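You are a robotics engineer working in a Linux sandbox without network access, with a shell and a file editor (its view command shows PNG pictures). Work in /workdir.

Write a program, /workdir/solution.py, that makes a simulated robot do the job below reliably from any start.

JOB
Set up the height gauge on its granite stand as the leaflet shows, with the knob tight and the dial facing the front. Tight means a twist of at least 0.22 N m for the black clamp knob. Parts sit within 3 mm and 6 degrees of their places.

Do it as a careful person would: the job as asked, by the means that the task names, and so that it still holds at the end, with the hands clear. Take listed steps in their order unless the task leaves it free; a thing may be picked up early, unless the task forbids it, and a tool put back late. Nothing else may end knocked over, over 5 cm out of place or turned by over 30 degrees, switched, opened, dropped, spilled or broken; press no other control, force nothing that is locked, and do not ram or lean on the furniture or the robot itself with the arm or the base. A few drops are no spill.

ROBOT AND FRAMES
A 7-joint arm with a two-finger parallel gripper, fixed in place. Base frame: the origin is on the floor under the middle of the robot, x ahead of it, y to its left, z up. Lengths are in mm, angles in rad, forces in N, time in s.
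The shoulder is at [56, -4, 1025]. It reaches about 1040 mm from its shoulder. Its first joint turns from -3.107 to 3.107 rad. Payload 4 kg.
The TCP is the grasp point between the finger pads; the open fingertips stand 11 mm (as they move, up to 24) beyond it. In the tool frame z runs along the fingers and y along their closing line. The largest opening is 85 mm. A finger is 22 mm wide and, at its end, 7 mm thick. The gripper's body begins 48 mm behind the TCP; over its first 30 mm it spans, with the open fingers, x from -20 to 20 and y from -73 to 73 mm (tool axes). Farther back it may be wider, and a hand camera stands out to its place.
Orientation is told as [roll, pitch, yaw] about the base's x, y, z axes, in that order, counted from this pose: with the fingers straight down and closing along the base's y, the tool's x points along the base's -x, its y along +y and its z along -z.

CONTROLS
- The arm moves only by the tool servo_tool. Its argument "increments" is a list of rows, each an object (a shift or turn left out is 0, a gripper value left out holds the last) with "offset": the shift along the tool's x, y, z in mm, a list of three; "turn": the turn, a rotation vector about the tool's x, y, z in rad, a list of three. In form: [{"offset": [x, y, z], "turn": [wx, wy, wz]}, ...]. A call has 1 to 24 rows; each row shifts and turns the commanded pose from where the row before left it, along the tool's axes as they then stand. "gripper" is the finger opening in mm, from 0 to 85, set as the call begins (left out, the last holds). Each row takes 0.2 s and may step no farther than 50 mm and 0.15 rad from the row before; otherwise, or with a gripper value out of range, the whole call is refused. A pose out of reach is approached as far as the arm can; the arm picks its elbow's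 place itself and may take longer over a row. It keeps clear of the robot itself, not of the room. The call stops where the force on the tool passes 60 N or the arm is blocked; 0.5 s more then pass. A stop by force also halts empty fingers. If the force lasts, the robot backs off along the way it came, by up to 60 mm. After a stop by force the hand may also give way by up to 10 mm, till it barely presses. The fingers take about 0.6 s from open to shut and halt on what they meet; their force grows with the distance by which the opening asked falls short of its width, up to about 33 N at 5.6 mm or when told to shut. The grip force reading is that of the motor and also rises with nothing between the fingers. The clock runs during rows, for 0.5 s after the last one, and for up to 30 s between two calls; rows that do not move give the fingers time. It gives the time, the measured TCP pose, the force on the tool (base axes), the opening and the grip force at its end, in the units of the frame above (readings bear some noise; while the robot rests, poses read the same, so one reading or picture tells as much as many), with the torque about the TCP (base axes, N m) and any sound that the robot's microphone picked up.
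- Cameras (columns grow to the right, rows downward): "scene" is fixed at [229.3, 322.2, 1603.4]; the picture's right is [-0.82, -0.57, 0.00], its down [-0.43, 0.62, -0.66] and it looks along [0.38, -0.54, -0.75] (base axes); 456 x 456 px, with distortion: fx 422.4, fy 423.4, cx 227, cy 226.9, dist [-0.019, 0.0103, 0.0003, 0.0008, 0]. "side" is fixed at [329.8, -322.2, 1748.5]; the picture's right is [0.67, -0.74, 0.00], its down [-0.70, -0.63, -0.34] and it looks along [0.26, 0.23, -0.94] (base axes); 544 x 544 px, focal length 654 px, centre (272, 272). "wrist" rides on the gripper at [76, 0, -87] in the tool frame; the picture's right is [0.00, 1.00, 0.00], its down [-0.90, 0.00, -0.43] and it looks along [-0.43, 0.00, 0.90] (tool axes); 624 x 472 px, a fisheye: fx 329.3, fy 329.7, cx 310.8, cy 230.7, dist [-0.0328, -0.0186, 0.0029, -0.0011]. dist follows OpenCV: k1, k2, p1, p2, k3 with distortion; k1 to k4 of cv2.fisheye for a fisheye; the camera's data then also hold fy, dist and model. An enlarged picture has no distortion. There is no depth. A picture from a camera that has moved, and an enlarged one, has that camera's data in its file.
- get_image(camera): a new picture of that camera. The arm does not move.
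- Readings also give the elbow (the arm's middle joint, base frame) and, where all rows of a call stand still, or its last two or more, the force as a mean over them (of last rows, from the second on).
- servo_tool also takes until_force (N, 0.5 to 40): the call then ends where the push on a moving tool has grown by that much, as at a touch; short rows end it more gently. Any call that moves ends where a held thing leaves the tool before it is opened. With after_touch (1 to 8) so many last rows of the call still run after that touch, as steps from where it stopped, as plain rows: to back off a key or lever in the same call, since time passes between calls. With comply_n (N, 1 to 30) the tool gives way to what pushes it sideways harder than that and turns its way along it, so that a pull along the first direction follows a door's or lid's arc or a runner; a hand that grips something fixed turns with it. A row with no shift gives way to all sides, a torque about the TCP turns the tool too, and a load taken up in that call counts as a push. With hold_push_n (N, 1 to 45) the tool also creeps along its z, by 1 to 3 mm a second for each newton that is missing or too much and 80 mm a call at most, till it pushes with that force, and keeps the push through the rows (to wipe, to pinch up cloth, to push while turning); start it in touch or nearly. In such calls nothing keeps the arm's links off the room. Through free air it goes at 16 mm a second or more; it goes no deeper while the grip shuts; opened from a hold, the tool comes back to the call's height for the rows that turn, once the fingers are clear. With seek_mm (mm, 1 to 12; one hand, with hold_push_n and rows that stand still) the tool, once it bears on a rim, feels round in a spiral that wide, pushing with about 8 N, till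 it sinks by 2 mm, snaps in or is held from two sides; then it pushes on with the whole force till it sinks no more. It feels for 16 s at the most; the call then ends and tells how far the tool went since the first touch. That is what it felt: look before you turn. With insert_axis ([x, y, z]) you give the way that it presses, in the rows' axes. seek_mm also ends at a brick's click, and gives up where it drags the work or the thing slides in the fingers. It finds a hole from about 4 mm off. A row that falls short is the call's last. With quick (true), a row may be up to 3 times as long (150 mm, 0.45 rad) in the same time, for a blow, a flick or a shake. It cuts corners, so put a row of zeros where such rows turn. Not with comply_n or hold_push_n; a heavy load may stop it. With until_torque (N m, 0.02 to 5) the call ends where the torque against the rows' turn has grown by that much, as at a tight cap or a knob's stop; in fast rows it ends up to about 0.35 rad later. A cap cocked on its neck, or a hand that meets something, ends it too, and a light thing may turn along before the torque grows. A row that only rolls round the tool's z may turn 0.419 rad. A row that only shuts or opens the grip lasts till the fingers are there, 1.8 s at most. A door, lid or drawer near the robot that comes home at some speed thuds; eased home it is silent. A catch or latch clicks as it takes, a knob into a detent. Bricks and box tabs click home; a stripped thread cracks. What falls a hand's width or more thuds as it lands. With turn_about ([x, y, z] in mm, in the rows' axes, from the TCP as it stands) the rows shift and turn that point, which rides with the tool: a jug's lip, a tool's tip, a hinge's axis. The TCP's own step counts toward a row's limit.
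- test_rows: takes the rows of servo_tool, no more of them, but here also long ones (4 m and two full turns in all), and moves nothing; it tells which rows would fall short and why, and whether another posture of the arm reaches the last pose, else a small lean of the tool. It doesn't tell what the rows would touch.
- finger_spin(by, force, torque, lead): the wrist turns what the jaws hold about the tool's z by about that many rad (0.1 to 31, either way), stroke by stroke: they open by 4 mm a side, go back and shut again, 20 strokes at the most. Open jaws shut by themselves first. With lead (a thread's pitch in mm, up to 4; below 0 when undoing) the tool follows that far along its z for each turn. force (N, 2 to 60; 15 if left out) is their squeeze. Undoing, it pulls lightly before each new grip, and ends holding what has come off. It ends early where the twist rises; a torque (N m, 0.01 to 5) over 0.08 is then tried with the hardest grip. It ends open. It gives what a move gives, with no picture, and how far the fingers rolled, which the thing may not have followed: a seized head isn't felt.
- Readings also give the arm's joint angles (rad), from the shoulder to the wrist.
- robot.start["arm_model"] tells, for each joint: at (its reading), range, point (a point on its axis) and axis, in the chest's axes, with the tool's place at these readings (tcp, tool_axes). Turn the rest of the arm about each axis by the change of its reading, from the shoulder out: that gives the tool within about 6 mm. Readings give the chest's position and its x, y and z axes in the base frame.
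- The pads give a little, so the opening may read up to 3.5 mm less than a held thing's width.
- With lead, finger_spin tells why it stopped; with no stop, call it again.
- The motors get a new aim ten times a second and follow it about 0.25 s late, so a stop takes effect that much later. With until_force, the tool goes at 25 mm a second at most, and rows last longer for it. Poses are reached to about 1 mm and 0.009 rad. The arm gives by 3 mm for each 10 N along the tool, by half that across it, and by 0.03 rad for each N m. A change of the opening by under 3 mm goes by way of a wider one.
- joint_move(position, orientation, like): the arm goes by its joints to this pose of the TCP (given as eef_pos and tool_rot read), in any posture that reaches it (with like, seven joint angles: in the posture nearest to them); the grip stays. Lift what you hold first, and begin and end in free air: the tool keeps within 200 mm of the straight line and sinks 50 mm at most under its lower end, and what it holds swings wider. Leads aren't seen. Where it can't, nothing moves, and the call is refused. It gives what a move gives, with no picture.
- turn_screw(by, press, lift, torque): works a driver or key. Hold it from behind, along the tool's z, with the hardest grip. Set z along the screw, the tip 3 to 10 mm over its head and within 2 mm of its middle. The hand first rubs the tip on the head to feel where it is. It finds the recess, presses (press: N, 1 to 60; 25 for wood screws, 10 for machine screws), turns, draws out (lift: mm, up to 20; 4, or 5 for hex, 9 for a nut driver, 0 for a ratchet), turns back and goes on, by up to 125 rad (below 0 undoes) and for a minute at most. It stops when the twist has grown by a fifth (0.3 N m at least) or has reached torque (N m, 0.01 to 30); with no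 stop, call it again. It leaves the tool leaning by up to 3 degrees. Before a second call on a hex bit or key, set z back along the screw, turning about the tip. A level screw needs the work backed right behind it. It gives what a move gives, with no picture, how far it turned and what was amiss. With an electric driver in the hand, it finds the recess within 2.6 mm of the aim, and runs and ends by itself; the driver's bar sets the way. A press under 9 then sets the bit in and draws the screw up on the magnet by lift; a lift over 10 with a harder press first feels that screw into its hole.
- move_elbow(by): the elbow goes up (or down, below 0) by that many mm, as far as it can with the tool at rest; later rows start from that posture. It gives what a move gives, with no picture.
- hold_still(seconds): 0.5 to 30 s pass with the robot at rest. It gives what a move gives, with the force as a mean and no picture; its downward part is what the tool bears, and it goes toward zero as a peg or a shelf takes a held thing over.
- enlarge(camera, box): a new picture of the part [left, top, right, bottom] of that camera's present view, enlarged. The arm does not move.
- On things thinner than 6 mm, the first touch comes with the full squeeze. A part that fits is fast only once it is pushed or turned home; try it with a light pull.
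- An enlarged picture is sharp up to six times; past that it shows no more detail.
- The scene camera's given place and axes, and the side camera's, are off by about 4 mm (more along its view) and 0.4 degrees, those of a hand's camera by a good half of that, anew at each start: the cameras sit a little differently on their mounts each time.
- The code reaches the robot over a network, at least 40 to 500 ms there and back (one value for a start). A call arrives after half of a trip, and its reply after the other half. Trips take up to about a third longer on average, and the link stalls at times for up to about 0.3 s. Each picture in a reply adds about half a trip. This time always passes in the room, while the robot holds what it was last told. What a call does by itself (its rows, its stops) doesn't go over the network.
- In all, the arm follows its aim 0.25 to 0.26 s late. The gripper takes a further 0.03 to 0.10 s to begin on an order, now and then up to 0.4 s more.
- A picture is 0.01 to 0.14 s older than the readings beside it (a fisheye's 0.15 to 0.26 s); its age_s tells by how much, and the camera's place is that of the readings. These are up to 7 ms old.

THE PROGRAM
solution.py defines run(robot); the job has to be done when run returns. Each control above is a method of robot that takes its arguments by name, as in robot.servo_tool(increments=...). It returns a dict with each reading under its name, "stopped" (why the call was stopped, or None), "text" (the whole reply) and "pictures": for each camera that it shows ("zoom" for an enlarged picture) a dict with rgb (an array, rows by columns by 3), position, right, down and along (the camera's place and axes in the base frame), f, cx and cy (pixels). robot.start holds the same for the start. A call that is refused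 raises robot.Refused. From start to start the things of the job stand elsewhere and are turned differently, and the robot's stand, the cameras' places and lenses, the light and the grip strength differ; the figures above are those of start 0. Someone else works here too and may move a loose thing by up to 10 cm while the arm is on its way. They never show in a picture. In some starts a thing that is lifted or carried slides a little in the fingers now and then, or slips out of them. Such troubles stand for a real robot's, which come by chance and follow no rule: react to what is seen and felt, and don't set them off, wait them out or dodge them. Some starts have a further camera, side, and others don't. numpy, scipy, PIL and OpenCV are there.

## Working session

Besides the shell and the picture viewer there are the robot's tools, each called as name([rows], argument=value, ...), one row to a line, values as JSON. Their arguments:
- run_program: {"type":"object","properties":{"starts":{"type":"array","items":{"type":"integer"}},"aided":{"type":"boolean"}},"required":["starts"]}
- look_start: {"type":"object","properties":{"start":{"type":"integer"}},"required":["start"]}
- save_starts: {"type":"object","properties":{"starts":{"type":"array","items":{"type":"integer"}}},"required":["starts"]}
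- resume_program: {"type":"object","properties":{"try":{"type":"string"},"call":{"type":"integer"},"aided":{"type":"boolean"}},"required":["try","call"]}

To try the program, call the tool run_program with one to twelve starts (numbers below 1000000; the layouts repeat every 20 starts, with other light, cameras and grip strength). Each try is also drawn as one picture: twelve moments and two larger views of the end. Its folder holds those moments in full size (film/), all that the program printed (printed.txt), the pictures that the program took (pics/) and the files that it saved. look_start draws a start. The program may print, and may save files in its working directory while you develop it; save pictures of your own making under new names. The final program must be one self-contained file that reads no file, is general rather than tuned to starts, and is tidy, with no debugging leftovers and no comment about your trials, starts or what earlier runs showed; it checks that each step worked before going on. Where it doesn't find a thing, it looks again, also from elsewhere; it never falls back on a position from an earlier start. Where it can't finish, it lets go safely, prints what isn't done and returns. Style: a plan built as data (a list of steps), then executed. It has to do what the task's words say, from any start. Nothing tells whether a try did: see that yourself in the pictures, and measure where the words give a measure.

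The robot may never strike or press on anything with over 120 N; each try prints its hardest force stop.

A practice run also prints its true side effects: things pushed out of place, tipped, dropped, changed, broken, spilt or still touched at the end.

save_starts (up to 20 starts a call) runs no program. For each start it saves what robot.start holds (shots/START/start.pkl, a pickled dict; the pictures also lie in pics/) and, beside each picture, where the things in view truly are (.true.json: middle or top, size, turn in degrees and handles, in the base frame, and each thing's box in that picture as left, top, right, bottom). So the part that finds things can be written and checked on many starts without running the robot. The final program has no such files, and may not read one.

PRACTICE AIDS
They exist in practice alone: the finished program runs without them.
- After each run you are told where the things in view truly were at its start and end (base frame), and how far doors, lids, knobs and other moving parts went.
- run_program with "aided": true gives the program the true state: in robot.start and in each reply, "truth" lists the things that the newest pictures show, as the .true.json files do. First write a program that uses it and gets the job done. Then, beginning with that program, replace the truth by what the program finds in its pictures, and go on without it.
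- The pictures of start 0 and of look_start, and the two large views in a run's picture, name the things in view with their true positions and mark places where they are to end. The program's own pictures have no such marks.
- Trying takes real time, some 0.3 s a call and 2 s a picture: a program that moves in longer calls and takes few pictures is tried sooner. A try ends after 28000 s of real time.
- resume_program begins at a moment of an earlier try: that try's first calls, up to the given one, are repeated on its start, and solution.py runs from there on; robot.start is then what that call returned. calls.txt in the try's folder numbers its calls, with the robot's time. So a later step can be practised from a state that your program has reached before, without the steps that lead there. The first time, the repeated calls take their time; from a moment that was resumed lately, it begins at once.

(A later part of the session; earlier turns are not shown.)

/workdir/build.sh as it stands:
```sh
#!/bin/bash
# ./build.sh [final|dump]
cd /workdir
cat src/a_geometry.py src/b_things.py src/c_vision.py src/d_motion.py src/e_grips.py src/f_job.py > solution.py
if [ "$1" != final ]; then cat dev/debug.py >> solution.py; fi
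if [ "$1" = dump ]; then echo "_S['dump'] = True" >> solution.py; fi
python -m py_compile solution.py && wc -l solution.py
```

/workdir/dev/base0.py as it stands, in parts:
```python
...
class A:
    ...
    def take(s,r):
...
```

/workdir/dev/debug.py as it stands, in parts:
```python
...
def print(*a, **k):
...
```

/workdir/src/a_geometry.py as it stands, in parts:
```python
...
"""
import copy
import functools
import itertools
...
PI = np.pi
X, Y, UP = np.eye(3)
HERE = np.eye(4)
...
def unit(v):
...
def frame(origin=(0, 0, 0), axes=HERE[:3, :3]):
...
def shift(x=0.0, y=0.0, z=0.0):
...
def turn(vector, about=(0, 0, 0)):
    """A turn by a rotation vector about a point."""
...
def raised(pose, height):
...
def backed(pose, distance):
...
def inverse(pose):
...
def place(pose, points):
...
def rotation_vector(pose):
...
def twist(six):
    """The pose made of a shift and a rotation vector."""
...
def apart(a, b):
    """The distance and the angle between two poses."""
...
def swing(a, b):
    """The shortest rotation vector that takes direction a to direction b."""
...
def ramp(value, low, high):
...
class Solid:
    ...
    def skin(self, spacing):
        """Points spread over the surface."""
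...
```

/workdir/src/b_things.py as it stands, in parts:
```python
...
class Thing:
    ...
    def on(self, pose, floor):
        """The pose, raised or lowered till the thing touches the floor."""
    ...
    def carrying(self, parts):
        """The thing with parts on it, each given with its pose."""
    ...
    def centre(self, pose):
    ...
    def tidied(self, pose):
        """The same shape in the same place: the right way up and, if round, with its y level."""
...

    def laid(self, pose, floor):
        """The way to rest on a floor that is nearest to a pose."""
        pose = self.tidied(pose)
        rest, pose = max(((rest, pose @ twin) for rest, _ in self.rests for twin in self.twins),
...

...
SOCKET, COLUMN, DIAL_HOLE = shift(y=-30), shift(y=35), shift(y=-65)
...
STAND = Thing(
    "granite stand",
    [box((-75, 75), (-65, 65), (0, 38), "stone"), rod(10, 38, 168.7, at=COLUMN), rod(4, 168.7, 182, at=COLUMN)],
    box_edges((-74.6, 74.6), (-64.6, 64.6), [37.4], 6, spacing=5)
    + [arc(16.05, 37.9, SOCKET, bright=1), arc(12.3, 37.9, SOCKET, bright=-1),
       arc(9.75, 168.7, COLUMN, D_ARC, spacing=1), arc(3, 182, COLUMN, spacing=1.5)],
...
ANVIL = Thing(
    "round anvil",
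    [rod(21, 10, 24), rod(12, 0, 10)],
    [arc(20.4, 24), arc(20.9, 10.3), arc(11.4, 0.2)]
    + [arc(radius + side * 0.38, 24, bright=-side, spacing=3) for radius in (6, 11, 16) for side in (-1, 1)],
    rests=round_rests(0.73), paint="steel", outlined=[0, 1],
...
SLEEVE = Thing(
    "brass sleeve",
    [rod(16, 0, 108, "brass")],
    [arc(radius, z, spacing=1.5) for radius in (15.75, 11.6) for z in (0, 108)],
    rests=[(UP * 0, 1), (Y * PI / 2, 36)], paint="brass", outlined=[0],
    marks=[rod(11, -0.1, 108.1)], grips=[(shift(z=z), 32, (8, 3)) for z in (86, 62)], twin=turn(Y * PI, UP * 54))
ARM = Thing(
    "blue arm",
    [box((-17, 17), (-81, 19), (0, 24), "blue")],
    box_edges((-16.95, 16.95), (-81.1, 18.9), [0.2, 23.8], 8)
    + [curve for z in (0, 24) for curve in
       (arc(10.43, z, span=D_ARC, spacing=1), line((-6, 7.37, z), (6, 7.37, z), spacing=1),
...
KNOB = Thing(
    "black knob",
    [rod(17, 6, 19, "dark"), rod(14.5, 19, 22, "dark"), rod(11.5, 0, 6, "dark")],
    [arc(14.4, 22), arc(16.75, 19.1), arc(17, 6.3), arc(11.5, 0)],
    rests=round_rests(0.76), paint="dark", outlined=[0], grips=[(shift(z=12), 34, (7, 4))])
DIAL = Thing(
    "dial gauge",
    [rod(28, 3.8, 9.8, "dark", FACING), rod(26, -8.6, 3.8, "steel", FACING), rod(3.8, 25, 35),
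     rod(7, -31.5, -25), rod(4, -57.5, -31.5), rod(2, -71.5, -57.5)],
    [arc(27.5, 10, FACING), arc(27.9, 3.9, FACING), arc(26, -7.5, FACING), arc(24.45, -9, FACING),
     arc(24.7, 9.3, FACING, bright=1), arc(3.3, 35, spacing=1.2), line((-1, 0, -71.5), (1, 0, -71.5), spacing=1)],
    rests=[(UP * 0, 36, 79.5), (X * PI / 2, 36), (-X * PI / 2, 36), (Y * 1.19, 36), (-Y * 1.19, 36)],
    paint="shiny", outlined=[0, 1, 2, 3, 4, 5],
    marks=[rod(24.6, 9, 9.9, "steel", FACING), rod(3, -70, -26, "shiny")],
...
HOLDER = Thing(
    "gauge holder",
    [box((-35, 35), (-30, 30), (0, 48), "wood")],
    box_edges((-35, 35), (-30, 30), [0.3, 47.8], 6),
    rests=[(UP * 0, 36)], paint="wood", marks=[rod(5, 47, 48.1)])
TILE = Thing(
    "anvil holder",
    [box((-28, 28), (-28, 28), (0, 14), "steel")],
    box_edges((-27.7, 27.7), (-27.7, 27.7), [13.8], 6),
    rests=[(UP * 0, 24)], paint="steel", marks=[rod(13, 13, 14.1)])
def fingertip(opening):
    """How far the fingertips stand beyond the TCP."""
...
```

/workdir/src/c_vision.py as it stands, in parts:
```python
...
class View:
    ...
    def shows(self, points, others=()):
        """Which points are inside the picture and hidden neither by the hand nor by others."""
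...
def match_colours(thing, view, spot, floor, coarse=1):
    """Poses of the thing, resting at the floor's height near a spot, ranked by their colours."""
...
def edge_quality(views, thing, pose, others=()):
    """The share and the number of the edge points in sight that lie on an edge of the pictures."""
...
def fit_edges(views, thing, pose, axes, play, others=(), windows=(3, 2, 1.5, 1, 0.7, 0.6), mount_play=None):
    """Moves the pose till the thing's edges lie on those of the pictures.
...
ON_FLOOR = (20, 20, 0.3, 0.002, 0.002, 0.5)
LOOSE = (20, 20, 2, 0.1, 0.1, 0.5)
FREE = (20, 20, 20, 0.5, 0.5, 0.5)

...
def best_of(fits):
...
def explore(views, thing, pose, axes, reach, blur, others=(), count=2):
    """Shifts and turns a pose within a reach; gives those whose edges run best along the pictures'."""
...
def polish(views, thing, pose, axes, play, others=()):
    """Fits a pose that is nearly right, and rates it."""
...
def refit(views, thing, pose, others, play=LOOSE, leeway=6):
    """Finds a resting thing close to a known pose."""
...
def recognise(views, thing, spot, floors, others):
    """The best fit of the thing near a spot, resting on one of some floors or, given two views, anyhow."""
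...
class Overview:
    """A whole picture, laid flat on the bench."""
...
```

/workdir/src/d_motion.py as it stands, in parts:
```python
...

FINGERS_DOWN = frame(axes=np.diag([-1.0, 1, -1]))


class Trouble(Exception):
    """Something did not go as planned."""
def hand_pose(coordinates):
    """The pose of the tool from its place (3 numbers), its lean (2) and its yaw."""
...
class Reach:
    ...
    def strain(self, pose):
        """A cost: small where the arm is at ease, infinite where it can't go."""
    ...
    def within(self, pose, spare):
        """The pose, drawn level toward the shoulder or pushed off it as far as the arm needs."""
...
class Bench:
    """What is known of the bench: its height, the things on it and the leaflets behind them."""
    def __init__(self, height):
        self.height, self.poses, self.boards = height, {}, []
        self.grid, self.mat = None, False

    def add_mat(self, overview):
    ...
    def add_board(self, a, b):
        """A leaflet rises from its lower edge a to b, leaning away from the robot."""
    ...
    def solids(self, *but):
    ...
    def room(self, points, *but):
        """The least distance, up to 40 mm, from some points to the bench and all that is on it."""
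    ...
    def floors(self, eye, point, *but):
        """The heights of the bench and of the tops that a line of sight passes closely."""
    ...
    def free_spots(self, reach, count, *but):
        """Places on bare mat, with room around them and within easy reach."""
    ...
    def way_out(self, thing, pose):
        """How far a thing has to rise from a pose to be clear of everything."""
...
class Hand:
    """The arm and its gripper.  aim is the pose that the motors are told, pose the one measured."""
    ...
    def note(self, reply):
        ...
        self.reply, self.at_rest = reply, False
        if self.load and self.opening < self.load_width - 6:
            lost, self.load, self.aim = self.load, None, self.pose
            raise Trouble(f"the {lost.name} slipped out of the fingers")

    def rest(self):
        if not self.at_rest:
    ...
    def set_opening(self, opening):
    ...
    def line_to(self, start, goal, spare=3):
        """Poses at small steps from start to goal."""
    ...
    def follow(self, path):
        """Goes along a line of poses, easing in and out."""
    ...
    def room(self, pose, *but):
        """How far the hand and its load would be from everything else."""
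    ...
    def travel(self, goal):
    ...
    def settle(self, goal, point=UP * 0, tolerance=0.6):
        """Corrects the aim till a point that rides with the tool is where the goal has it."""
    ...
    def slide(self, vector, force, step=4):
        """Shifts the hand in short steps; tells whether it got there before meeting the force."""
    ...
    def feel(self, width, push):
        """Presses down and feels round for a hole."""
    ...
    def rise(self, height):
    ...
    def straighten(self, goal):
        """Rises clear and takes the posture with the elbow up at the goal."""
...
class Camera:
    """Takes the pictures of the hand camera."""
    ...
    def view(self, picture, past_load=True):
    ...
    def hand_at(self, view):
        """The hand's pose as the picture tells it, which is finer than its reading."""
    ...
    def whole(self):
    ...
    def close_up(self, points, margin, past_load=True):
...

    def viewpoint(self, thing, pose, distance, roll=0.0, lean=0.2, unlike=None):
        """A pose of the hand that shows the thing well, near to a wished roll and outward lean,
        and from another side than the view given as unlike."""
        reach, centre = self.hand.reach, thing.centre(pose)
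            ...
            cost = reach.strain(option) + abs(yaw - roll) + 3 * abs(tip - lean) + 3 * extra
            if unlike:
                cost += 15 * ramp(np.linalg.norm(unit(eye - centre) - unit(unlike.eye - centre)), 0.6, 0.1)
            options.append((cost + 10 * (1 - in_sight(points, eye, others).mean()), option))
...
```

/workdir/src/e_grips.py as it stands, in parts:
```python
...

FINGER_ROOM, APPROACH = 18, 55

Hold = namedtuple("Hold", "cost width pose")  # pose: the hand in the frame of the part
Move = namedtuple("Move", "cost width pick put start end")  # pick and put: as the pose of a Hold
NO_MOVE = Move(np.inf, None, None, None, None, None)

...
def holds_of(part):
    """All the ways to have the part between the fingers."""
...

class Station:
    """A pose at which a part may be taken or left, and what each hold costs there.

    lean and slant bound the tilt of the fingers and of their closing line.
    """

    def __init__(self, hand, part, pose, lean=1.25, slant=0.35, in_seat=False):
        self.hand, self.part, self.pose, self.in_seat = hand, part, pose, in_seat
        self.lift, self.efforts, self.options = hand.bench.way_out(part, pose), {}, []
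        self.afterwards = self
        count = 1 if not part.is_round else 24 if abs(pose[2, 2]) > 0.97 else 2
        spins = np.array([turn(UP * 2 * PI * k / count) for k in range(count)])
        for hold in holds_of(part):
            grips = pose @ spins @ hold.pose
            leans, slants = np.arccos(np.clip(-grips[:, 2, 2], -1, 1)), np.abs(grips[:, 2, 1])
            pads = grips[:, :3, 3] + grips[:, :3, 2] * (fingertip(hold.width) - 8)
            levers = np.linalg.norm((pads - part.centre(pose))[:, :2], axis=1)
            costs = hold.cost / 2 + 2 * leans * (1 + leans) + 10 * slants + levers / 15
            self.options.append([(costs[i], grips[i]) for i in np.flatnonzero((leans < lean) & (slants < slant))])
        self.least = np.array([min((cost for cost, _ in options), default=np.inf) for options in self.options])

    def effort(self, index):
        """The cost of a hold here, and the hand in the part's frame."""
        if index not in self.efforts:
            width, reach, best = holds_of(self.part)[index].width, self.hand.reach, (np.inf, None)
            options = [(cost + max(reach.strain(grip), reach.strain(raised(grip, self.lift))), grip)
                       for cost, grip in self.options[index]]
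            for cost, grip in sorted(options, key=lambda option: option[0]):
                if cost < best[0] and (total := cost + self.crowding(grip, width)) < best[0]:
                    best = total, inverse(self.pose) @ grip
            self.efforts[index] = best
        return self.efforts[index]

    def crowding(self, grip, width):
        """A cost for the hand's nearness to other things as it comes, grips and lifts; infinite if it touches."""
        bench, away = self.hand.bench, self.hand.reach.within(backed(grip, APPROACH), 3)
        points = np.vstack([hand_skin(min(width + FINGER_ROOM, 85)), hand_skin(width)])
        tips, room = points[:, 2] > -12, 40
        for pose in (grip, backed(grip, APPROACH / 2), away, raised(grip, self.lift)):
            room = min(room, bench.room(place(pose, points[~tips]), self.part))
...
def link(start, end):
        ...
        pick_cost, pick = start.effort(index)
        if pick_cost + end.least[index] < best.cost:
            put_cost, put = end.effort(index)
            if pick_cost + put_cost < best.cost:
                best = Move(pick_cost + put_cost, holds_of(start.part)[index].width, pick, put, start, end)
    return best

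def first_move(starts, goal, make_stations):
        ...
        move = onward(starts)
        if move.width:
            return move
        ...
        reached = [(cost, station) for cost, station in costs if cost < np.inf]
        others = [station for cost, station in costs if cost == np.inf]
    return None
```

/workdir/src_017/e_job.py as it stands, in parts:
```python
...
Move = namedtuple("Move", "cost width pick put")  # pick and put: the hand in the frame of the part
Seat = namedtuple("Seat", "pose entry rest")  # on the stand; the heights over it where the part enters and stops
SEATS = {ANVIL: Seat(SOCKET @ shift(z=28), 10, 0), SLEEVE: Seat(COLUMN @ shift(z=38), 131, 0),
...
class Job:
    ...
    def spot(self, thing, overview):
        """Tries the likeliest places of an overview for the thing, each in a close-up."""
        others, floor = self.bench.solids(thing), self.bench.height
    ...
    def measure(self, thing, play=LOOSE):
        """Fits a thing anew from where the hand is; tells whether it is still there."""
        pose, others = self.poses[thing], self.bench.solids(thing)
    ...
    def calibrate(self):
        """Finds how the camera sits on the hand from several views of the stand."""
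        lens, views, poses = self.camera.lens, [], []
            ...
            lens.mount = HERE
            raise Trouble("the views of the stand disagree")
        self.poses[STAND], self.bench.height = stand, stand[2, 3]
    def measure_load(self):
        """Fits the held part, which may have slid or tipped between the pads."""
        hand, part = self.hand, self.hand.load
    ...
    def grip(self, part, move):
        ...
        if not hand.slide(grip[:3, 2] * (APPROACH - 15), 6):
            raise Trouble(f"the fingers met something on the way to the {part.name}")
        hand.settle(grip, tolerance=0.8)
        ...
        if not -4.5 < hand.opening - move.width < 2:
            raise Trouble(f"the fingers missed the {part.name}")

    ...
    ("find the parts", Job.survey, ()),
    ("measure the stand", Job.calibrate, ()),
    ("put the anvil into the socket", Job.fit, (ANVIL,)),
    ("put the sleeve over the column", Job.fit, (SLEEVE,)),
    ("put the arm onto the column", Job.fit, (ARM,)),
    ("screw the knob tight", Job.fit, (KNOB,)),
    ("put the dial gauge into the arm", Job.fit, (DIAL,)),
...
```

```bash
cd /workdir && python - <<'EOF'
import re
def sub(path, old, new, count=1):
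    s = open(path).read()
    assert old in s, (path, old)
    open(path, 'w').write(s.replace(old, new, count))

# things: alike, laid
sub('src/b_things.py', '''    def laid(self, pose, floor):
        """The way to rest on a floor that is nearest to a pose."""
''', '''    def alike(self, pose, model):
        """The same shape in the same place, with its frame turned as nearly as can be like a model."""
        pose = min((pose @ twin for twin in self.twins), key=lambda twin: -twin[:3, 2] @ model[:3, 2])
        step = inverse(pose) @ model
        spin = np.arctan2(step[1, 0] - step[0, 1], step[0, 0] + step[1, 1])
        return pose @ turn(UP * spin) if self.is_round else pose

    def laid(self, pose, floor):
        """The way to rest on a floor that is nearest to a pose."""
''')
sub('src/b_things.py', '''    rests=[(UP * 0, 36, 79.5), (X * PI / 2, 36), (-X * PI / 2, 36), (Y * 1.19, 36), (-Y * 1.19, 36)],
''', '''    rests=[(UP * 0, 36, 79.5), (X * PI / 2, 36), (-X * PI / 2, 36), (Y * 1.19, 36), (-Y * 1.19, 36),
           (UP * 0, 36, 31.5)],
''')

# motion: lose
sub('src/d_motion.py', '''        self.height, self.poses, self.boards = height, {}, []
        self.grid, self.mat = None, False
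''', '''        self.height, self.poses, self.last_seen, self.boards = height, {}, {}, []
        self.grid, self.mat = None, False

    def lose(self, thing):
        self.last_seen[thing] = thing.centre(self.poses.pop(thing))
''')
sub('src/d_motion.py', '''            lost, self.load, self.aim = self.load, None, self.pose
            raise''', '''            lost, self.load, self.aim = self.load, None, self.pose
            self.bench.last_seen[lost] = lost.centre(self.pose @ self.load_pose)
            raise''')

s = open('src/e_grips.py').read()
a, b = s.index('class Station:'), s.index('    def crowding(')
s = s[:a] + '''class Station:
    """A pose at which a part may be taken or left, and what each hold costs there.

    limits bound the tilt of the fingers, the tilt of their closing line, and how
    far the pads are beside the part's middle.
    """

    def __init__(self, hand, part, pose, limits=(1.25, 0.35, 60), in_seat=False):
        self.hand, self.part, self.pose, self.limits, self.in_seat = hand, part, pose, limits, in_seat
        self.lift, self.efforts, self.afterwards = hand.bench.way_out(part, pose), {}, self
        count = 1 if not part.is_round else 24 if abs(pose[2, 2]) > 0.97 else 2
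        self.spun = np.array([pose @ turn(UP * 2 * PI * k / count) for k in range(count)])
        self.least = np.array([self.grips(hold)[0].min(initial=np.inf) for hold in holds_of(part)])

    def grips(self, hold):
        """The poses of the hand that a hold allows here, each with a cost that leaves out reach and room."""
        grips = self.spun @ hold.pose
        leans, slants = np.arccos(np.clip(-grips[:, 2, 2], -1, 1)), np.abs(grips[:, 2, 1])
        pads = grips[:, :3, 3] + grips[:, :3, 2] * (fingertip(hold.width) - 8)
        levers = np.linalg.norm((pads - self.part.centre(self.pose))[:, :2], axis=1)
        allowed = (np.c_[leans, slants, levers] < self.limits).all(1)
        return (hold.cost / 2 + 2 * leans * (1 + leans) + 10 * slants + levers / 15)[allowed], grips[allowed]

    def rate(self, hold):
        """The whole cost of a hold here, and the hand in the part's frame."""
        reach, best = self.hand.reach, (np.inf, None)
        options = [(cost + max(reach.strain(grip), reach.strain(raised(grip, self.lift))), grip)
                   for cost, grip in zip(*self.grips(hold))]
        for cost, grip in sorted(options, key=lambda option: option[0]):
            if cost < best[0] and (total := cost + self.crowding(grip, hold.width)) < best[0]:
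                best = total, inverse(self.pose) @ grip
        return best

    def effort(self, index):
        if index not in self.efforts:
            self.efforts[index] = self.rate(holds_of(self.part)[index])
        return self.efforts[index]

''' + s[b:]
s = s.replace('''Move = namedtuple("Move", "cost width pick put start end")  # pick and put: as the pose of a Hold
NO_MOVE = Move(np.inf, None, None, None, None, None)''', '''Move = namedtuple("Move", "cost hold start end")
NO_MOVE = Move(np.inf, None, None, None)''')
s = s.replace('''        if pick_cost + end.least[index] < best.cost:
            put_cost, put = end.effort(index)
            if pick_cost + put_cost < best.cost:
                best = Move(pick_cost + put_cost, holds_of(start.part)[index].width, pick, put, start, end)
''', '''        if pick_cost + end.least[index] < best.cost and (cost := pick_cost + end.effort(index)[0]) < best.cost:
            best = Move(cost, holds_of(start.part)[index]._replace(pose=pick), start, end)
''')
s = s.replace('if move.width:', 'if move.hold:')
s = s.replace('''        others = [station for cost, station in costs if cost == np.inf]
    return None''', '''        others = [station for cost, station in costs if cost == np.inf]
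    raise Trouble(f"no grip brings the {goal.part.name} to its place")''')
open('src/e_grips.py', 'w').write(s)
EOF
cat > src/f_job.py <<'EOF'


# ---------------------------------------------------------------- finding things

BENCH_HEIGHT = 740  # a first guess; it is measured at the stand
LOOKOUTS = [hand_pose(np.array([x, y, z, 0, -lean, PI + yaw])) for x, y, z, lean, yaw in (
    (440, 0, 1090, 0.44, 0), (440, -220, 1090, 0.44, 0), (440, 220, 1090, 0.44, 0),
    (620, -200, 1070, 0.44, -0.3), (620, 150, 1070, 0.44, 0.3), (360, -120, 1070, 0.1, 0), (360, 180, 1070, 0.1, 0))]
STAND_VIEWS = [(380, 0, 0.45), (280, 1.6, 0.3), (240, 0, 0), (240, 0, 0.6), (280, -1.6, 0.3)]  # distance, roll, lean
GOOD_SHARE = 0.55  # of a thing's edges that a picture has to show

Seat = namedtuple("Seat", "pose entry rest")  # on the stand; the heights over it where the part enters and stops
SEATS = {ANVIL: Seat(SOCKET @ shift(z=28), 10, 0), SLEEVE: Seat(COLUMN @ shift(z=38), 131, 0),
         ARM: Seat(COLUMN @ shift(z=146), 23, 0), KNOB: Seat(COLUMN @ shift(z=170), 12, 7.7),
         DIAL: Seat(SOCKET @ shift(z=201.5), 40, 0)}


class Finder:
    """Keeps the poses of the things up to date.  fitted are the parts that sit on the stand."""

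    def __init__(self, hand, camera):
        self.hand, self.camera, self.bench = hand, camera, hand.bench
        self.poses, self.fitted, self.view = self.bench.poses, [], None

    def seat_of(self, part):
        return self.poses[STAND] @ SEATS[part].pose

    def shape(self, thing):
        return STAND.carrying([(part, SEATS[part].pose) for part in self.fitted]) if thing is STAND else thing

    def record(self, thing, pose):
        self.poses[thing] = pose
        if thing is STAND:
            self.poses.update({part: self.seat_of(part) for part in self.fitted})

    def lose(self, thing):
        for lost in [thing] + self.fitted * (thing is STAND):
            self.bench.lose(lost)

    def overview(self, lookout):
        self.hand.travel(lookout)
        overview = Overview(self.camera.whole(), self.bench.height)
        self.bench.add_mat(overview)
        return overview

    def guesses(self, thing, overview, least, on_stand=False):
        """Poses at which the colours of an overview fit the thing, the best first."""
        spots = [(spot, self.bench.height) for spot in overview.spots(thing, self.bench.solids(thing))]
        if thing is DIAL and HOLDER in self.poses:
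            spots.append((place(self.poses[HOLDER], UP * 65), self.bench.height))
        if on_stand:
            tops = place(self.poses[STAND], np.array(list(itertools.product((-48, 0, 48), (-42, 0, 42), [38]))))
            spots += [(top + UP * 10, top[2]) for top in tops]
        ranked = [match_colours(self.shape(thing), overview.view, spot, floor, coarse=2)[0] for spot, floor in spots]
        return [pose for colour_fit, pose, _ in sorted(ranked, key=lambda entry: -entry[0])
                if colour_fit > least and overview.view.shows(place(pose, thing.skin)).mean() > 0.6]

    def identify(self, thing, guess, views, floors):
        fit = recognise(views, self.shape(thing), thing.centre(guess), floors, self.bench.solids(thing))
        if fit.share > (0.45 if thing is HOLDER else GOOD_SHARE):
            self.record(thing, fit.pose)
            return True
        return False

    def spot(self, thing, overview):
        """Tries the likeliest places of an overview for the thing, each in a close-up."""
        return any(self.identify(thing, guess, [self.camera.close_up(place(guess, thing.skin), 35)],
                                 [self.bench.height]) for guess in self.guesses(thing, overview, 0.62)[:2])

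    def examine(self, part, guess):
        """Looks from two sides for a part that may lie anyhow near a guess."""
        views = []
        self.poses[part] = guess
        try:
            for _ in range(2):
                self.hand.travel(self.camera.viewpoint(part, guess, 200 + 1.6 * part.radius, unlike=views))
                views.append(self.camera.close_up(place(guess, part.skin), 35))
        finally:
            del self.poses[part]
        return self.identify(part, guess, views, self.bench.floors(views[0].eye, part.centre(guess)))

    def measure(self, thing, play=None):
        """Fits a thing anew from where the hand is; tells whether it is still there."""
        pose, others = self.poses[thing], self.bench.solids(thing)
        self.view = self.camera.close_up(place(pose, thing.skin), 12)
        fit = refit([self.view], thing, pose, others, play or (ON_FLOOR if thing is STAND else LOOSE))
        flat = thing.alike(thing.laid(fit.pose, self.bench.height), fit.pose)
        if thing is not STAND and apart(flat, fit.pose)[0] < 8:
            flat = polish([self.view], thing, flat, frame(thing.centre(flat)), ON_FLOOR, others)
            fit = flat if flat.share > 0.9 * fit.share else fit
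        if fit.share > GOOD_SHARE:
            self.record(thing, thing.alike(fit.pose, pose))
        return fit.share > GOOD_SHARE

    def confirm(self, thing):
        """Goes near and measures the thing."""
        self.hand.travel(self.camera.viewpoint(thing, self.poses[thing], 150 + 1.6 * thing.radius))
        return self.measure(thing)

    def find(self, thing):
        """Makes sure of a thing's pose; searches for it where it is gone."""
        if thing in self.poses:
            pose = self.poses[thing]
            if pose[2, 2] > 0.998 and self.confirm(thing):
                return
            self.lose(thing)
            if thing is not STAND and self.examine(thing, pose):
                return
        self.search(thing)

    def search(self, thing):
        """Looks where the thing was seen last, then from one lookout after another."""
        lookouts, tried, last = LOOKOUTS, [], self.bench.last_seen.get(thing)
        self.hand.rise(LOOKOUTS[-1][2, 3])
        if last is not None:
            if thing is not STAND and self.has_dropped_in(thing, last):
                return
            lookouts = [self.camera.lookout(last, LOOKOUTS[0][2, 3])] + lookouts
        for lookout in lookouts:
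            overview = self.overview(lookout)
            if thing is STAND:
                if self.spot(STAND, overview):
                    return
                continue
            if thing is DIAL:
                self.spot(HOLDER, overview)
            guesses = [guess for guess in self.guesses(thing, overview, 0.55, on_stand=True)
                       if all(np.linalg.norm(thing.centre(guess) - other) > 20 for other in tried)]
            for guess in guesses[:2]:
                if self.examine(thing, guess):
                    return
                tried.append(thing.centre(guess))
        raise Trouble(f"the {thing.name} is not found")

    def has_dropped_in(self, part, last):
        """Whether a part that was last seen near its seat sits there."""
        pose = raised(self.seat_of(part), SEATS[part].rest)
        if np.linalg.norm((part.centre(pose) - last)[:2]) < 120:
            self.poses[part] = pose
            if self.confirm(part):
                return True
            del self.poses[part]
        return False

    def survey(self):
        """Looks the whole bench over."""
        missing = [STAND, HOLDER, TILE, ARM, SLEEVE, ANVIL, KNOB, DIAL]
        for count, lookout in enumerate(LOOKOUTS):
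            if count >= 3 and set(missing) <= {HOLDER, TILE}:
                return
            overview = self.overview(lookout)
            for ends in overview.boards * (count < 3):
                self.bench.add_board(*ends)
            missing = [thing for thing in missing if not self.spot(thing, overview)]

    def calibrate(self):
        """Finds how the camera sits on the hand from several views of the stand."""
        lens, views, poses = self.camera.lens, [], []
        if STAND not in self.poses:
            self.search(STAND)
        for distance, roll, lean in STAND_VIEWS:
            self.hand.travel(self.camera.viewpoint(STAND, self.poses[STAND], distance, roll, lean))
            if not self.measure(STAND, (20, 20, 10, 0.02, 0.02, 0.5)):
                self.lose(STAND)
                raise Trouble("the stand is not where it was")
            views.append(self.view)
            poses.append(inverse(self.view.pose) @ self.poses[STAND])

        def misfit(x):
            stand = frame(x[6:9]) @ turn(UP * x[9])
            errors = [inverse(stand) @ view.given @ twist(x[:6]) @ pose for view, pose in zip(views, poses)]
            return np.r_[x[:3] / 20, x[3:6] * 10, np.ravel([[e[:3, 3], rotation_vector(e) * 50] for e in errors])]

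        stand = self.poses[STAND]
        x = least_squares(misfit, np.r_[np.zeros(6), stand[:3, 3], np.arctan2(stand[1, 0], stand[0, 0])]).x
        lens.mount, stand, others = twist(x[:6]), frame(x[6:9]) @ turn(UP * x[9]), self.bench.solids(STAND)
        stand = fit_edges(views, STAND, stand, stand, (20, 20, 5, 0.001, 0.001, 0.5), others,
                          (1.5, 1, 1, 0.7, 0.6, 0.6), mount_play=[2] * 3 + [0.005] * 3)
        if min(edge_quality([view], STAND, stand, others)[0] for view in views) < GOOD_SHARE:
            lens.mount = HERE
            raise Trouble("the views of the stand disagree")
        self.poses[STAND], self.bench.height = stand, stand[2, 3]

    def measure_load(self):
        """Fits the held part, which may have slid or tipped between the pads."""
        hand, part = self.hand, self.hand.load
        points = place(hand.pose @ hand.load_pose, part.skin)
        views = [self.camera.close_up(np.vstack([points, points + 20 * hand.pose[:3, 2]]), 12, past_load=False)]
        tool = self.camera.hand_at(views[0])
        pose, axes = tool @ hand.load_pose, tool @ shift(z=fingertip(hand.opening) - 10)
        slid = explore(views, part, frame(13 * tool[:3, 2]) @ pose, axes, (12, 0, 23, 0, 0.4, 0), 1.2, count=3)
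        poses = [explore(views, part, rough, axes, (3, 0, 3, 0, 0.1, 0), 0.6, count=1)[0] for rough in [pose] + slid]
        fit = best_of(polish(views, part, near, axes, IN_HAND) for near in [pose] + poses)
        if fit.share > 0.5:
            hand.load_pose = inverse(tool) @ fit.pose


# ---------------------------------------------------------------- the job

HOME = hand_pose(np.array([440, 0, 1120, 0, 0, PI]))
CLEAR_HEIGHT, HOVER = 1000, 30
PITCH, CATCH, TIGHT = 1.25, 6, 0.32  # the knob's thread, the turn that starts it, and its twist in N m
ATTEMPTS, MOVES = 6, 6


class Job:
    def __init__(self, robot):
        self.mishaps = Trouble, robot.Refused, ValueError
        self.bench = Bench(BENCH_HEIGHT)
        self.hand = Hand(robot, self.bench)
        self.finder = Finder(self.hand, Camera(robot, self.hand))
        self.poses = self.bench.poses

    # ---- where the parts go

    def is_seated(self, part, headroom=0):
        error = inverse(self.finder.seat_of(part)) @ self.poses[part]
        offset = error[:3, 3] - UP * np.clip(error[2, 3], 0, headroom)
        tilt = np.linalg.norm(swing(UP, error[:3, 2]))
        yaw = 0 if part.is_round else abs(np.arctan2(error[1, 0], error[0, 0]))
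        return np.linalg.norm(offset) < 2.5 and tilt < 0.075 and yaw < 0.06

    def seat_station(self, part, heading=0.0):
        pose = raised(self.finder.seat_of(part), SEATS[part].rest) @ turn(UP * heading)
        return Station(self.hand, part, pose, ON_AXIS if part is KNOB else ANYHOW, heading)

    def spare_stations(self, part):
        """Places where a part can be left, to be taken in another grip."""
        stations, headings = [], np.arange(12) * PI / 6
        rests = {ARM: ARM.rests[:1], DIAL: DIAL.rests[1:3]}.get(part, part.rests)
        for spot in self.bench.free_spots(self.hand.reach, 2, part):
            for rest, count in rests:
                for heading in headings[:count]:
                    pose = frame(spot) @ turn(UP * heading) @ frame(-part.centre(rest) * [1, 1, 0]) @ rest
                    stations.append(Station(self.hand, part, pose))
                    if part is ARM:  # set down on an edge, it tips flat
                        stations.append(Station(self.hand, ARM, ARM.on(pose @ turn(Y * 0.7), spot[2]), ASLANT))
                        stations[-1].afterwards = stations[-2]
        if part is DIAL:
            stations += [self.seat_station(DIAL, heading) for heading in headings[1:]]
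        return stations

    # ---- handling the parts

    def grip(self, part, hold):
        hand, reach = self.hand, self.hand.reach
        hand.set_opening(hold.width + FINGER_ROOM)
        hand.travel(reach.within(backed(self.poses[part] @ hold.pose, APPROACH), 5))
        if not self.finder.measure(part):
            raise Trouble(f"the {part.name} is not where it was")
        grip = self.poses[part] @ hold.pose
        near = reach.within(backed(grip, APPROACH - 15), 5)
        hand.follow(hand.line_to(hand.aim, near))
        hand.settle(near, tolerance=1.5)
        if not hand.slide(grip[:3, 3] - near[:3, 3], 6):
            raise Trouble(f"the fingers met something on the way to the {part.name}")
        hand.settle(grip, tolerance=0.8)
        hand.set_opening(0)
        if not -4.5 < hand.opening - hold.width < 2:
            raise Trouble(f"the fingers missed the {part.name}")

    def pick(self, part, move):
        self.poses[part] = move.start.pose
        self.grip(part, move.hold)
        self.bench.lose(part)
        self.hand.take(part, move.hold)
        self.lift()
        self.finder.measure_load()

    def lift(self):
        """Draws the held part up till it is free, or lets go where it sticks."""
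        hand, part = self.hand, self.hand.load
        if not hand.slide(UP * self.bench.way_out(part, hand.pose @ hand.load_pose), 15):
            self.release()
            raise Trouble(f"the {part.name} sticks")

    def hover(self, station):
        """Carries the held part to above a station, if its grip allows; gives the hand's pose there."""
        hand = self.hand
        _, put = station.rate(hand.hold())
        if put is None:
            return None
        hand.load_pose = inverse(put)
        hand.travel(hand.reach.within(raised(station.pose @ put, station.lift + HOVER), 8))
        self.finder.measure_load()
        return station.pose @ put

    def insert(self, part, heading):
        """Brings the held part into its seat; tells whether it went in."""
        finder = self.finder
        for _ in range(5):
            station = self.seat_station(part, heading)
            planned = self.hover(station)
            if planned is None:
                break
            if not finder.measure(STAND):
                finder.find(STAND)
                continue
            seat = raised(finder.seat_of(part), SEATS[part].rest) @ turn(UP * heading)
            if part is DIAL and finder.measure(ARM, ON_FLOOR):
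                seat[:2, 3] = (self.poses[ARM] @ DIAL_HOLE)[:2, 3]
            distance, angle = apart(planned, seat @ inverse(self.hand.load_pose))
            if distance < 5 and angle < 0.07 and len(station.grips(self.hand.hold())[0]):
                if self.lower(part, seat, station.lift):
                    return True
                self.lift()
        return False

    def lower(self, part, seat, lift):
        """Lowers the held part till it bears on its seat, feeling for the hole where it meets the rim."""
        hand = self.hand
        goal, tip = seat @ inverse(hand.load_pose), place(hand.load_pose, UP * part.skin[:, 2].min())
        above = hand.reach.within(raised(goal, lift + HOVER), 8)
        near = raised(goal, SEATS[part].entry - SEATS[part].rest + 2.5)
        hand.settle(above, tip, 1.5)
        if not hand.slide(near[:3, 3] - above[:3, 3], 6):
            return False
        hand.settle(near, tip)
        for _ in range(3):
            if hand.slide(UP * -8, 6, step=1) and hand.slide(UP * (min(goal[2, 3] - hand.pose[2, 3], 0) - 5), 6):
                return False
            if hand.pose[2, 3] > goal[2, 3] + 2.5:
                hand.feel(4, 10)
            if abs(hand.pose[2, 3] - goal[2, 3]) < 2.5:
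                return True
        return False

    def put_down(self, wished=None):
        """Sets the held part on the mat: at a wished station, or else at the easiest one."""
        hand, part = self.hand, self.hand.load
        if not (wished and wished.rate(hand.hold())[0] < np.inf):
            wished = min((station for station in self.spare_stations(part) if station.heading is None),
                         key=lambda station: station.rate(hand.hold())[0])
        if self.hover(wished) is not None:
            hand.follow(hand.line_to(hand.aim, raised(wished.pose @ inverse(hand.load_pose), wished.lift + 5)))
        self.let_go()

    def let_go(self):
        """Lowers the held part till it touches, and opens the fingers."""
        hand, part = self.hand, self.hand.load
        height = place(hand.pose @ hand.load_pose, part.skin)[:, 2].min() - self.bench.height
        hand.slide(UP * -(height + 8), 3, step=1.5)
        self.release()

    def release(self):
        hand = self.hand
        if hand.load:
            self.poses[hand.load], hand.load = hand.pose @ hand.load_pose, None
        hand.set_opening(hand.opening + FINGER_ROOM)
        hand.follow(hand.line_to(hand.aim, backed(hand.aim, APPROACH)))

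    def spin_knob(self, angle):
        """Turns the knob on its thread; tells whether that made it tight."""
        height = self.hand.pose[2, 3]
        stop = self.hand.spin(angle, TIGHT, PITCH)
        self.poses[KNOB] = raised(self.poses[KNOB], self.hand.pose[2, 3] - height)
        return "twist" in (stop or "")

    # ---- the steps of the plan

    def start(self):
        self.hand.straighten(HOME)
        self.hand.set_opening(85)
        self.finder.survey()

    def measure_stand(self):
        self.finder.calibrate()

    def find_missing(self):
        for part in SEATS:
            if part not in self.poses:
                self.finder.search(part)

    def fit(self, part):
        """Moves a part, in as many grips as it takes, till it is seen in its seat."""
        finder = self.finder
        for _ in range(MOVES):
            finder.find(part)
            if self.is_seated(part, SEATS[part].rest):
                finder.fitted += [part] * (part is not KNOB)
                return
            starts = [Station(self.hand, part, part.tidied(self.poses[part]) @ twin) for twin in part.twins]
            move = first_move(starts, self.seat_station(part), lambda: self.spare_stations(part))
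            self.pick(part, move)
            if move.end.heading is None:
                self.put_down(move.end)
            elif self.insert(part, move.end.heading):
                self.leave_in_seat(part)
            else:
                self.put_down()
        raise Trouble(f"the {part.name} does not come to sit right")

    def leave_in_seat(self, part):
        if part is KNOB:
            self.poses[KNOB] = self.hand.pose @ self.hand.load_pose
            self.spin_knob(CATCH)
        self.release()
        if not self.finder.measure(STAND):
            self.bench.lose(part)
            self.finder.find(STAND)

    def tighten(self):
        """Takes the knob on the axis of its thread, and turns it till the twist rises."""
        if KNOB not in self.poses or not self.is_seated(KNOB, SEATS[KNOB].rest):
            self.fit(KNOB)
        station = Station(self.hand, KNOB, self.poses[KNOB] @ turn(swing(self.poses[KNOB][2, :3], UP) * -1), ON_AXIS)
        self.grip(KNOB, link(station, station).hold)
        lowest = self.finder.seat_of(KNOB)[2, 3] - 2.5
        tight = any(self.spin_knob(31) for _ in range(8) if self.poses[KNOB][2, 3] > lowest)
        self.release()
        self.finder.find(KNOB)
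        if not (tight and self.is_seated(KNOB)):
            raise Trouble("the knob does not draw tight")
        self.finder.fitted.append(KNOB)

    def withdraw(self):
        self.hand.travel(HOME)

    # ---- carrying out the plan

    def recover(self):
        """After trouble: sets down what is held, and gets the hand clear."""
        hand = self.hand
        stages = [(lambda: hand.load, self.lift), (lambda: hand.load, self.put_down), (lambda: hand.load, self.let_go),
                  (lambda: hand.room(hand.pose) < 20 or hand.opening < 15, self.release),
                  (lambda: True, lambda: hand.rise(CLEAR_HEIGHT)), (hand.is_twisted, lambda: hand.straighten(HOME))]
        for is_needed, stage in stages:
            hand.aim = hand.pose
            with contextlib.suppress(*self.mishaps):
                if is_needed():
                    stage()

    def attempt(self, name, action, arguments):
        for _ in range(ATTEMPTS):
            try:
                action(self, *arguments)
                return True
            except self.mishaps as mishap:
                print(f"{name}: {mishap}")
                self.recover()
        return False


PLAN = [
    ("look the bench over", Job.start, ()),
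    ("measure the stand", Job.measure_stand, ()),
    ("find all the parts", Job.find_missing, ()),
    ("put the anvil into the socket", Job.fit, (ANVIL,)),
    ("put the sleeve over the column", Job.fit, (SLEEVE,)),
    ("put the arm onto the column", Job.fit, (ARM,)),
    ("start the knob on its thread", Job.fit, (KNOB,)),
    ("screw the knob tight", Job.tighten, ()),
    ("put the dial gauge into the arm, facing the front", Job.fit, (DIAL,)),
    ("take the hand away", Job.withdraw, ()),
]


def run(robot):
    job = Job(robot)
    for index, step in enumerate(PLAN):
        if not job.attempt(*step):
            print("Not done: " + "; ".join(name for name, _, _ in PLAN[index:]))
            return
    print("The height gauge is set up.")
EOF
python - <<'EOF'
def sub(path, old, new, count=1):
    s = open(path).read()
    assert old in s, (path, old)
    open(path, 'w').write(s.replace(old, new, count))
import os; os.chdir('/workdir')
sub('src/a_geometry.py', 'import copy\n', 'import contextlib\nimport copy\n')
sub('src/c_vision.py', 'FREE = (', 'IN_HAND = (5, 0.2, 5, 0.002, 0.1, 0.002)\nFREE = (')
sub('src/e_grips.py', 'FINGER_ROOM, APPROACH = 18, 55\n', 'FINGER_ROOM, APPROACH = 18, 55\nANYHOW, ASLANT, ON_AXIS = (1.25, 0.35, 60), (1.25, 0.85, 60), (0.06, 0.06, 2)  # limits of a Station\n')
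sub('src/e_grips.py', 'Hold = namedtuple("Hold", "cost width pose")  # pose: the hand in the frame of the part\n', '')
sub('src/e_grips.py', '''    far the pads are beside the part's middle.
''', '''    far the pads are beside the part's middle.  A station in the part's seat has a
    heading, counted from the right one.  afterwards is where the part ends if left here.
''')
sub('src/e_grips.py', '''limits=(1.25, 0.35, 60), in_seat=False):
        self.hand, self.part, self.pose, self.limits, self.in_seat = hand, part, pose, limits, in_seat''', '''limits=ANYHOW, heading=None):
        self.hand, self.part, self.pose, self.limits, self.heading = hand, part, pose, limits, heading''')
sub('src/d_motion.py', '''FINGERS_DOWN = frame(axes=np.diag([-1.0, 1, -1]))
''', '''FINGERS_DOWN = frame(axes=np.diag([-1.0, 1, -1]))

Hold = namedtuple("Hold", "cost width pose")  # pose: the hand in the frame of the part
''')
sub('src/d_motion.py', '''    def rest(self):''', '''    def take(self, part, hold):
        self.load, self.load_pose, self.load_width = part, inverse(hold.pose), hold.width

    def hold(self):
        return Hold(0, self.load_width, inverse(self.load_pose))

    def rest(self):''')
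sub('src/d_motion.py', 'self.opening < self.load_width - 6', 'self.opening < self.load_width - 8')
sub('src/d_motion.py', '''    def viewpoint(self, thing, pose, distance, roll=0.0, lean=0.2, unlike=None):''', '''    def lookout(self, point, height):
        """A pose of the hand at a height, with the camera looking down on the bench around a point."""
        reach = self.hand.reach
        azimuth = reach.azimuth(point)
        side = np.array([np.sin(azimuth), -np.cos(azimuth)])
        pose = hand_pose(np.r_[point[:2], height, side * 0.44, azimuth + PI])
        return reach.within(frame((pose - pose @ self.seat)[:3, 3] * [1, 1, 0]) @ pose, 30)

    def viewpoint(self, thing, pose, distance, roll=0.0, lean=0.2, unlike=()):''')
sub('src/d_motion.py', 'and from another side than the view given as unlike.', 'and from another side than the views given as unlike.')
sub('src/d_motion.py', '''            if unlike:
                cost += 15 * ramp(np.linalg.norm(unit(eye - centre) - unit(unlike.eye - centre)), 0.6, 0.1)''', '''            for view in unlike:
                cost += 15 * ramp(np.linalg.norm(unit(eye - centre) - unit(view.eye - centre)), 0.6, 0.1)''')
EOF
./build.sh final; ls shots/0 runs/017_start40 | head -60
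```

```text
1631 solution.py
runs/017_start40:
calls.txt
f007_stand_rec.jpg
f008_holder_rec.jpg
f009_holder_rec.jpg
f010_arm_rec.jpg
f011_sleeve_rec.jpg
f012_anvil_rec.jpg
f013_knob_rec.jpg
f014_gauge_rec.jpg
f023_stand_fit.jpg
f026_stand_fit.jpg
f029_stand_fit.jpg
f032_stand_fit.jpg
f035_stand_fit.jpg
f038_anvil_fit.jpg
f042_anvil_fit.jpg
f054_anvil_fit.jpg
f059_anvil_fit.jpg
f060_stand_fit.jpg
f073_anvil_fit.jpg
f078_sleeve_fit.jpg
f082_sleeve_fit.jpg
f089_sleeve_fit.jpg
f094_sleeve_fit.jpg
f095_stand_fit.jpg
f105_sleeve_fit.jpg
f110_arm_fit.jpg
f115_arm_fit.jpg
f121_arm_fit.jpg
f127_arm_fit.jpg
f128_stand_fit.jpg
f137_arm_fit.jpg
f142_knob_fit.jpg
f146_knob_fit.jpg
f154_knob_fit.jpg
f160_knob_rec.jpg
f163_knob_fit.jpg
f167_knob_fit.jpg
film
film.png
log.txt
pics
printed.txt
solution.py

shots/0:
pics
start.pkl
```

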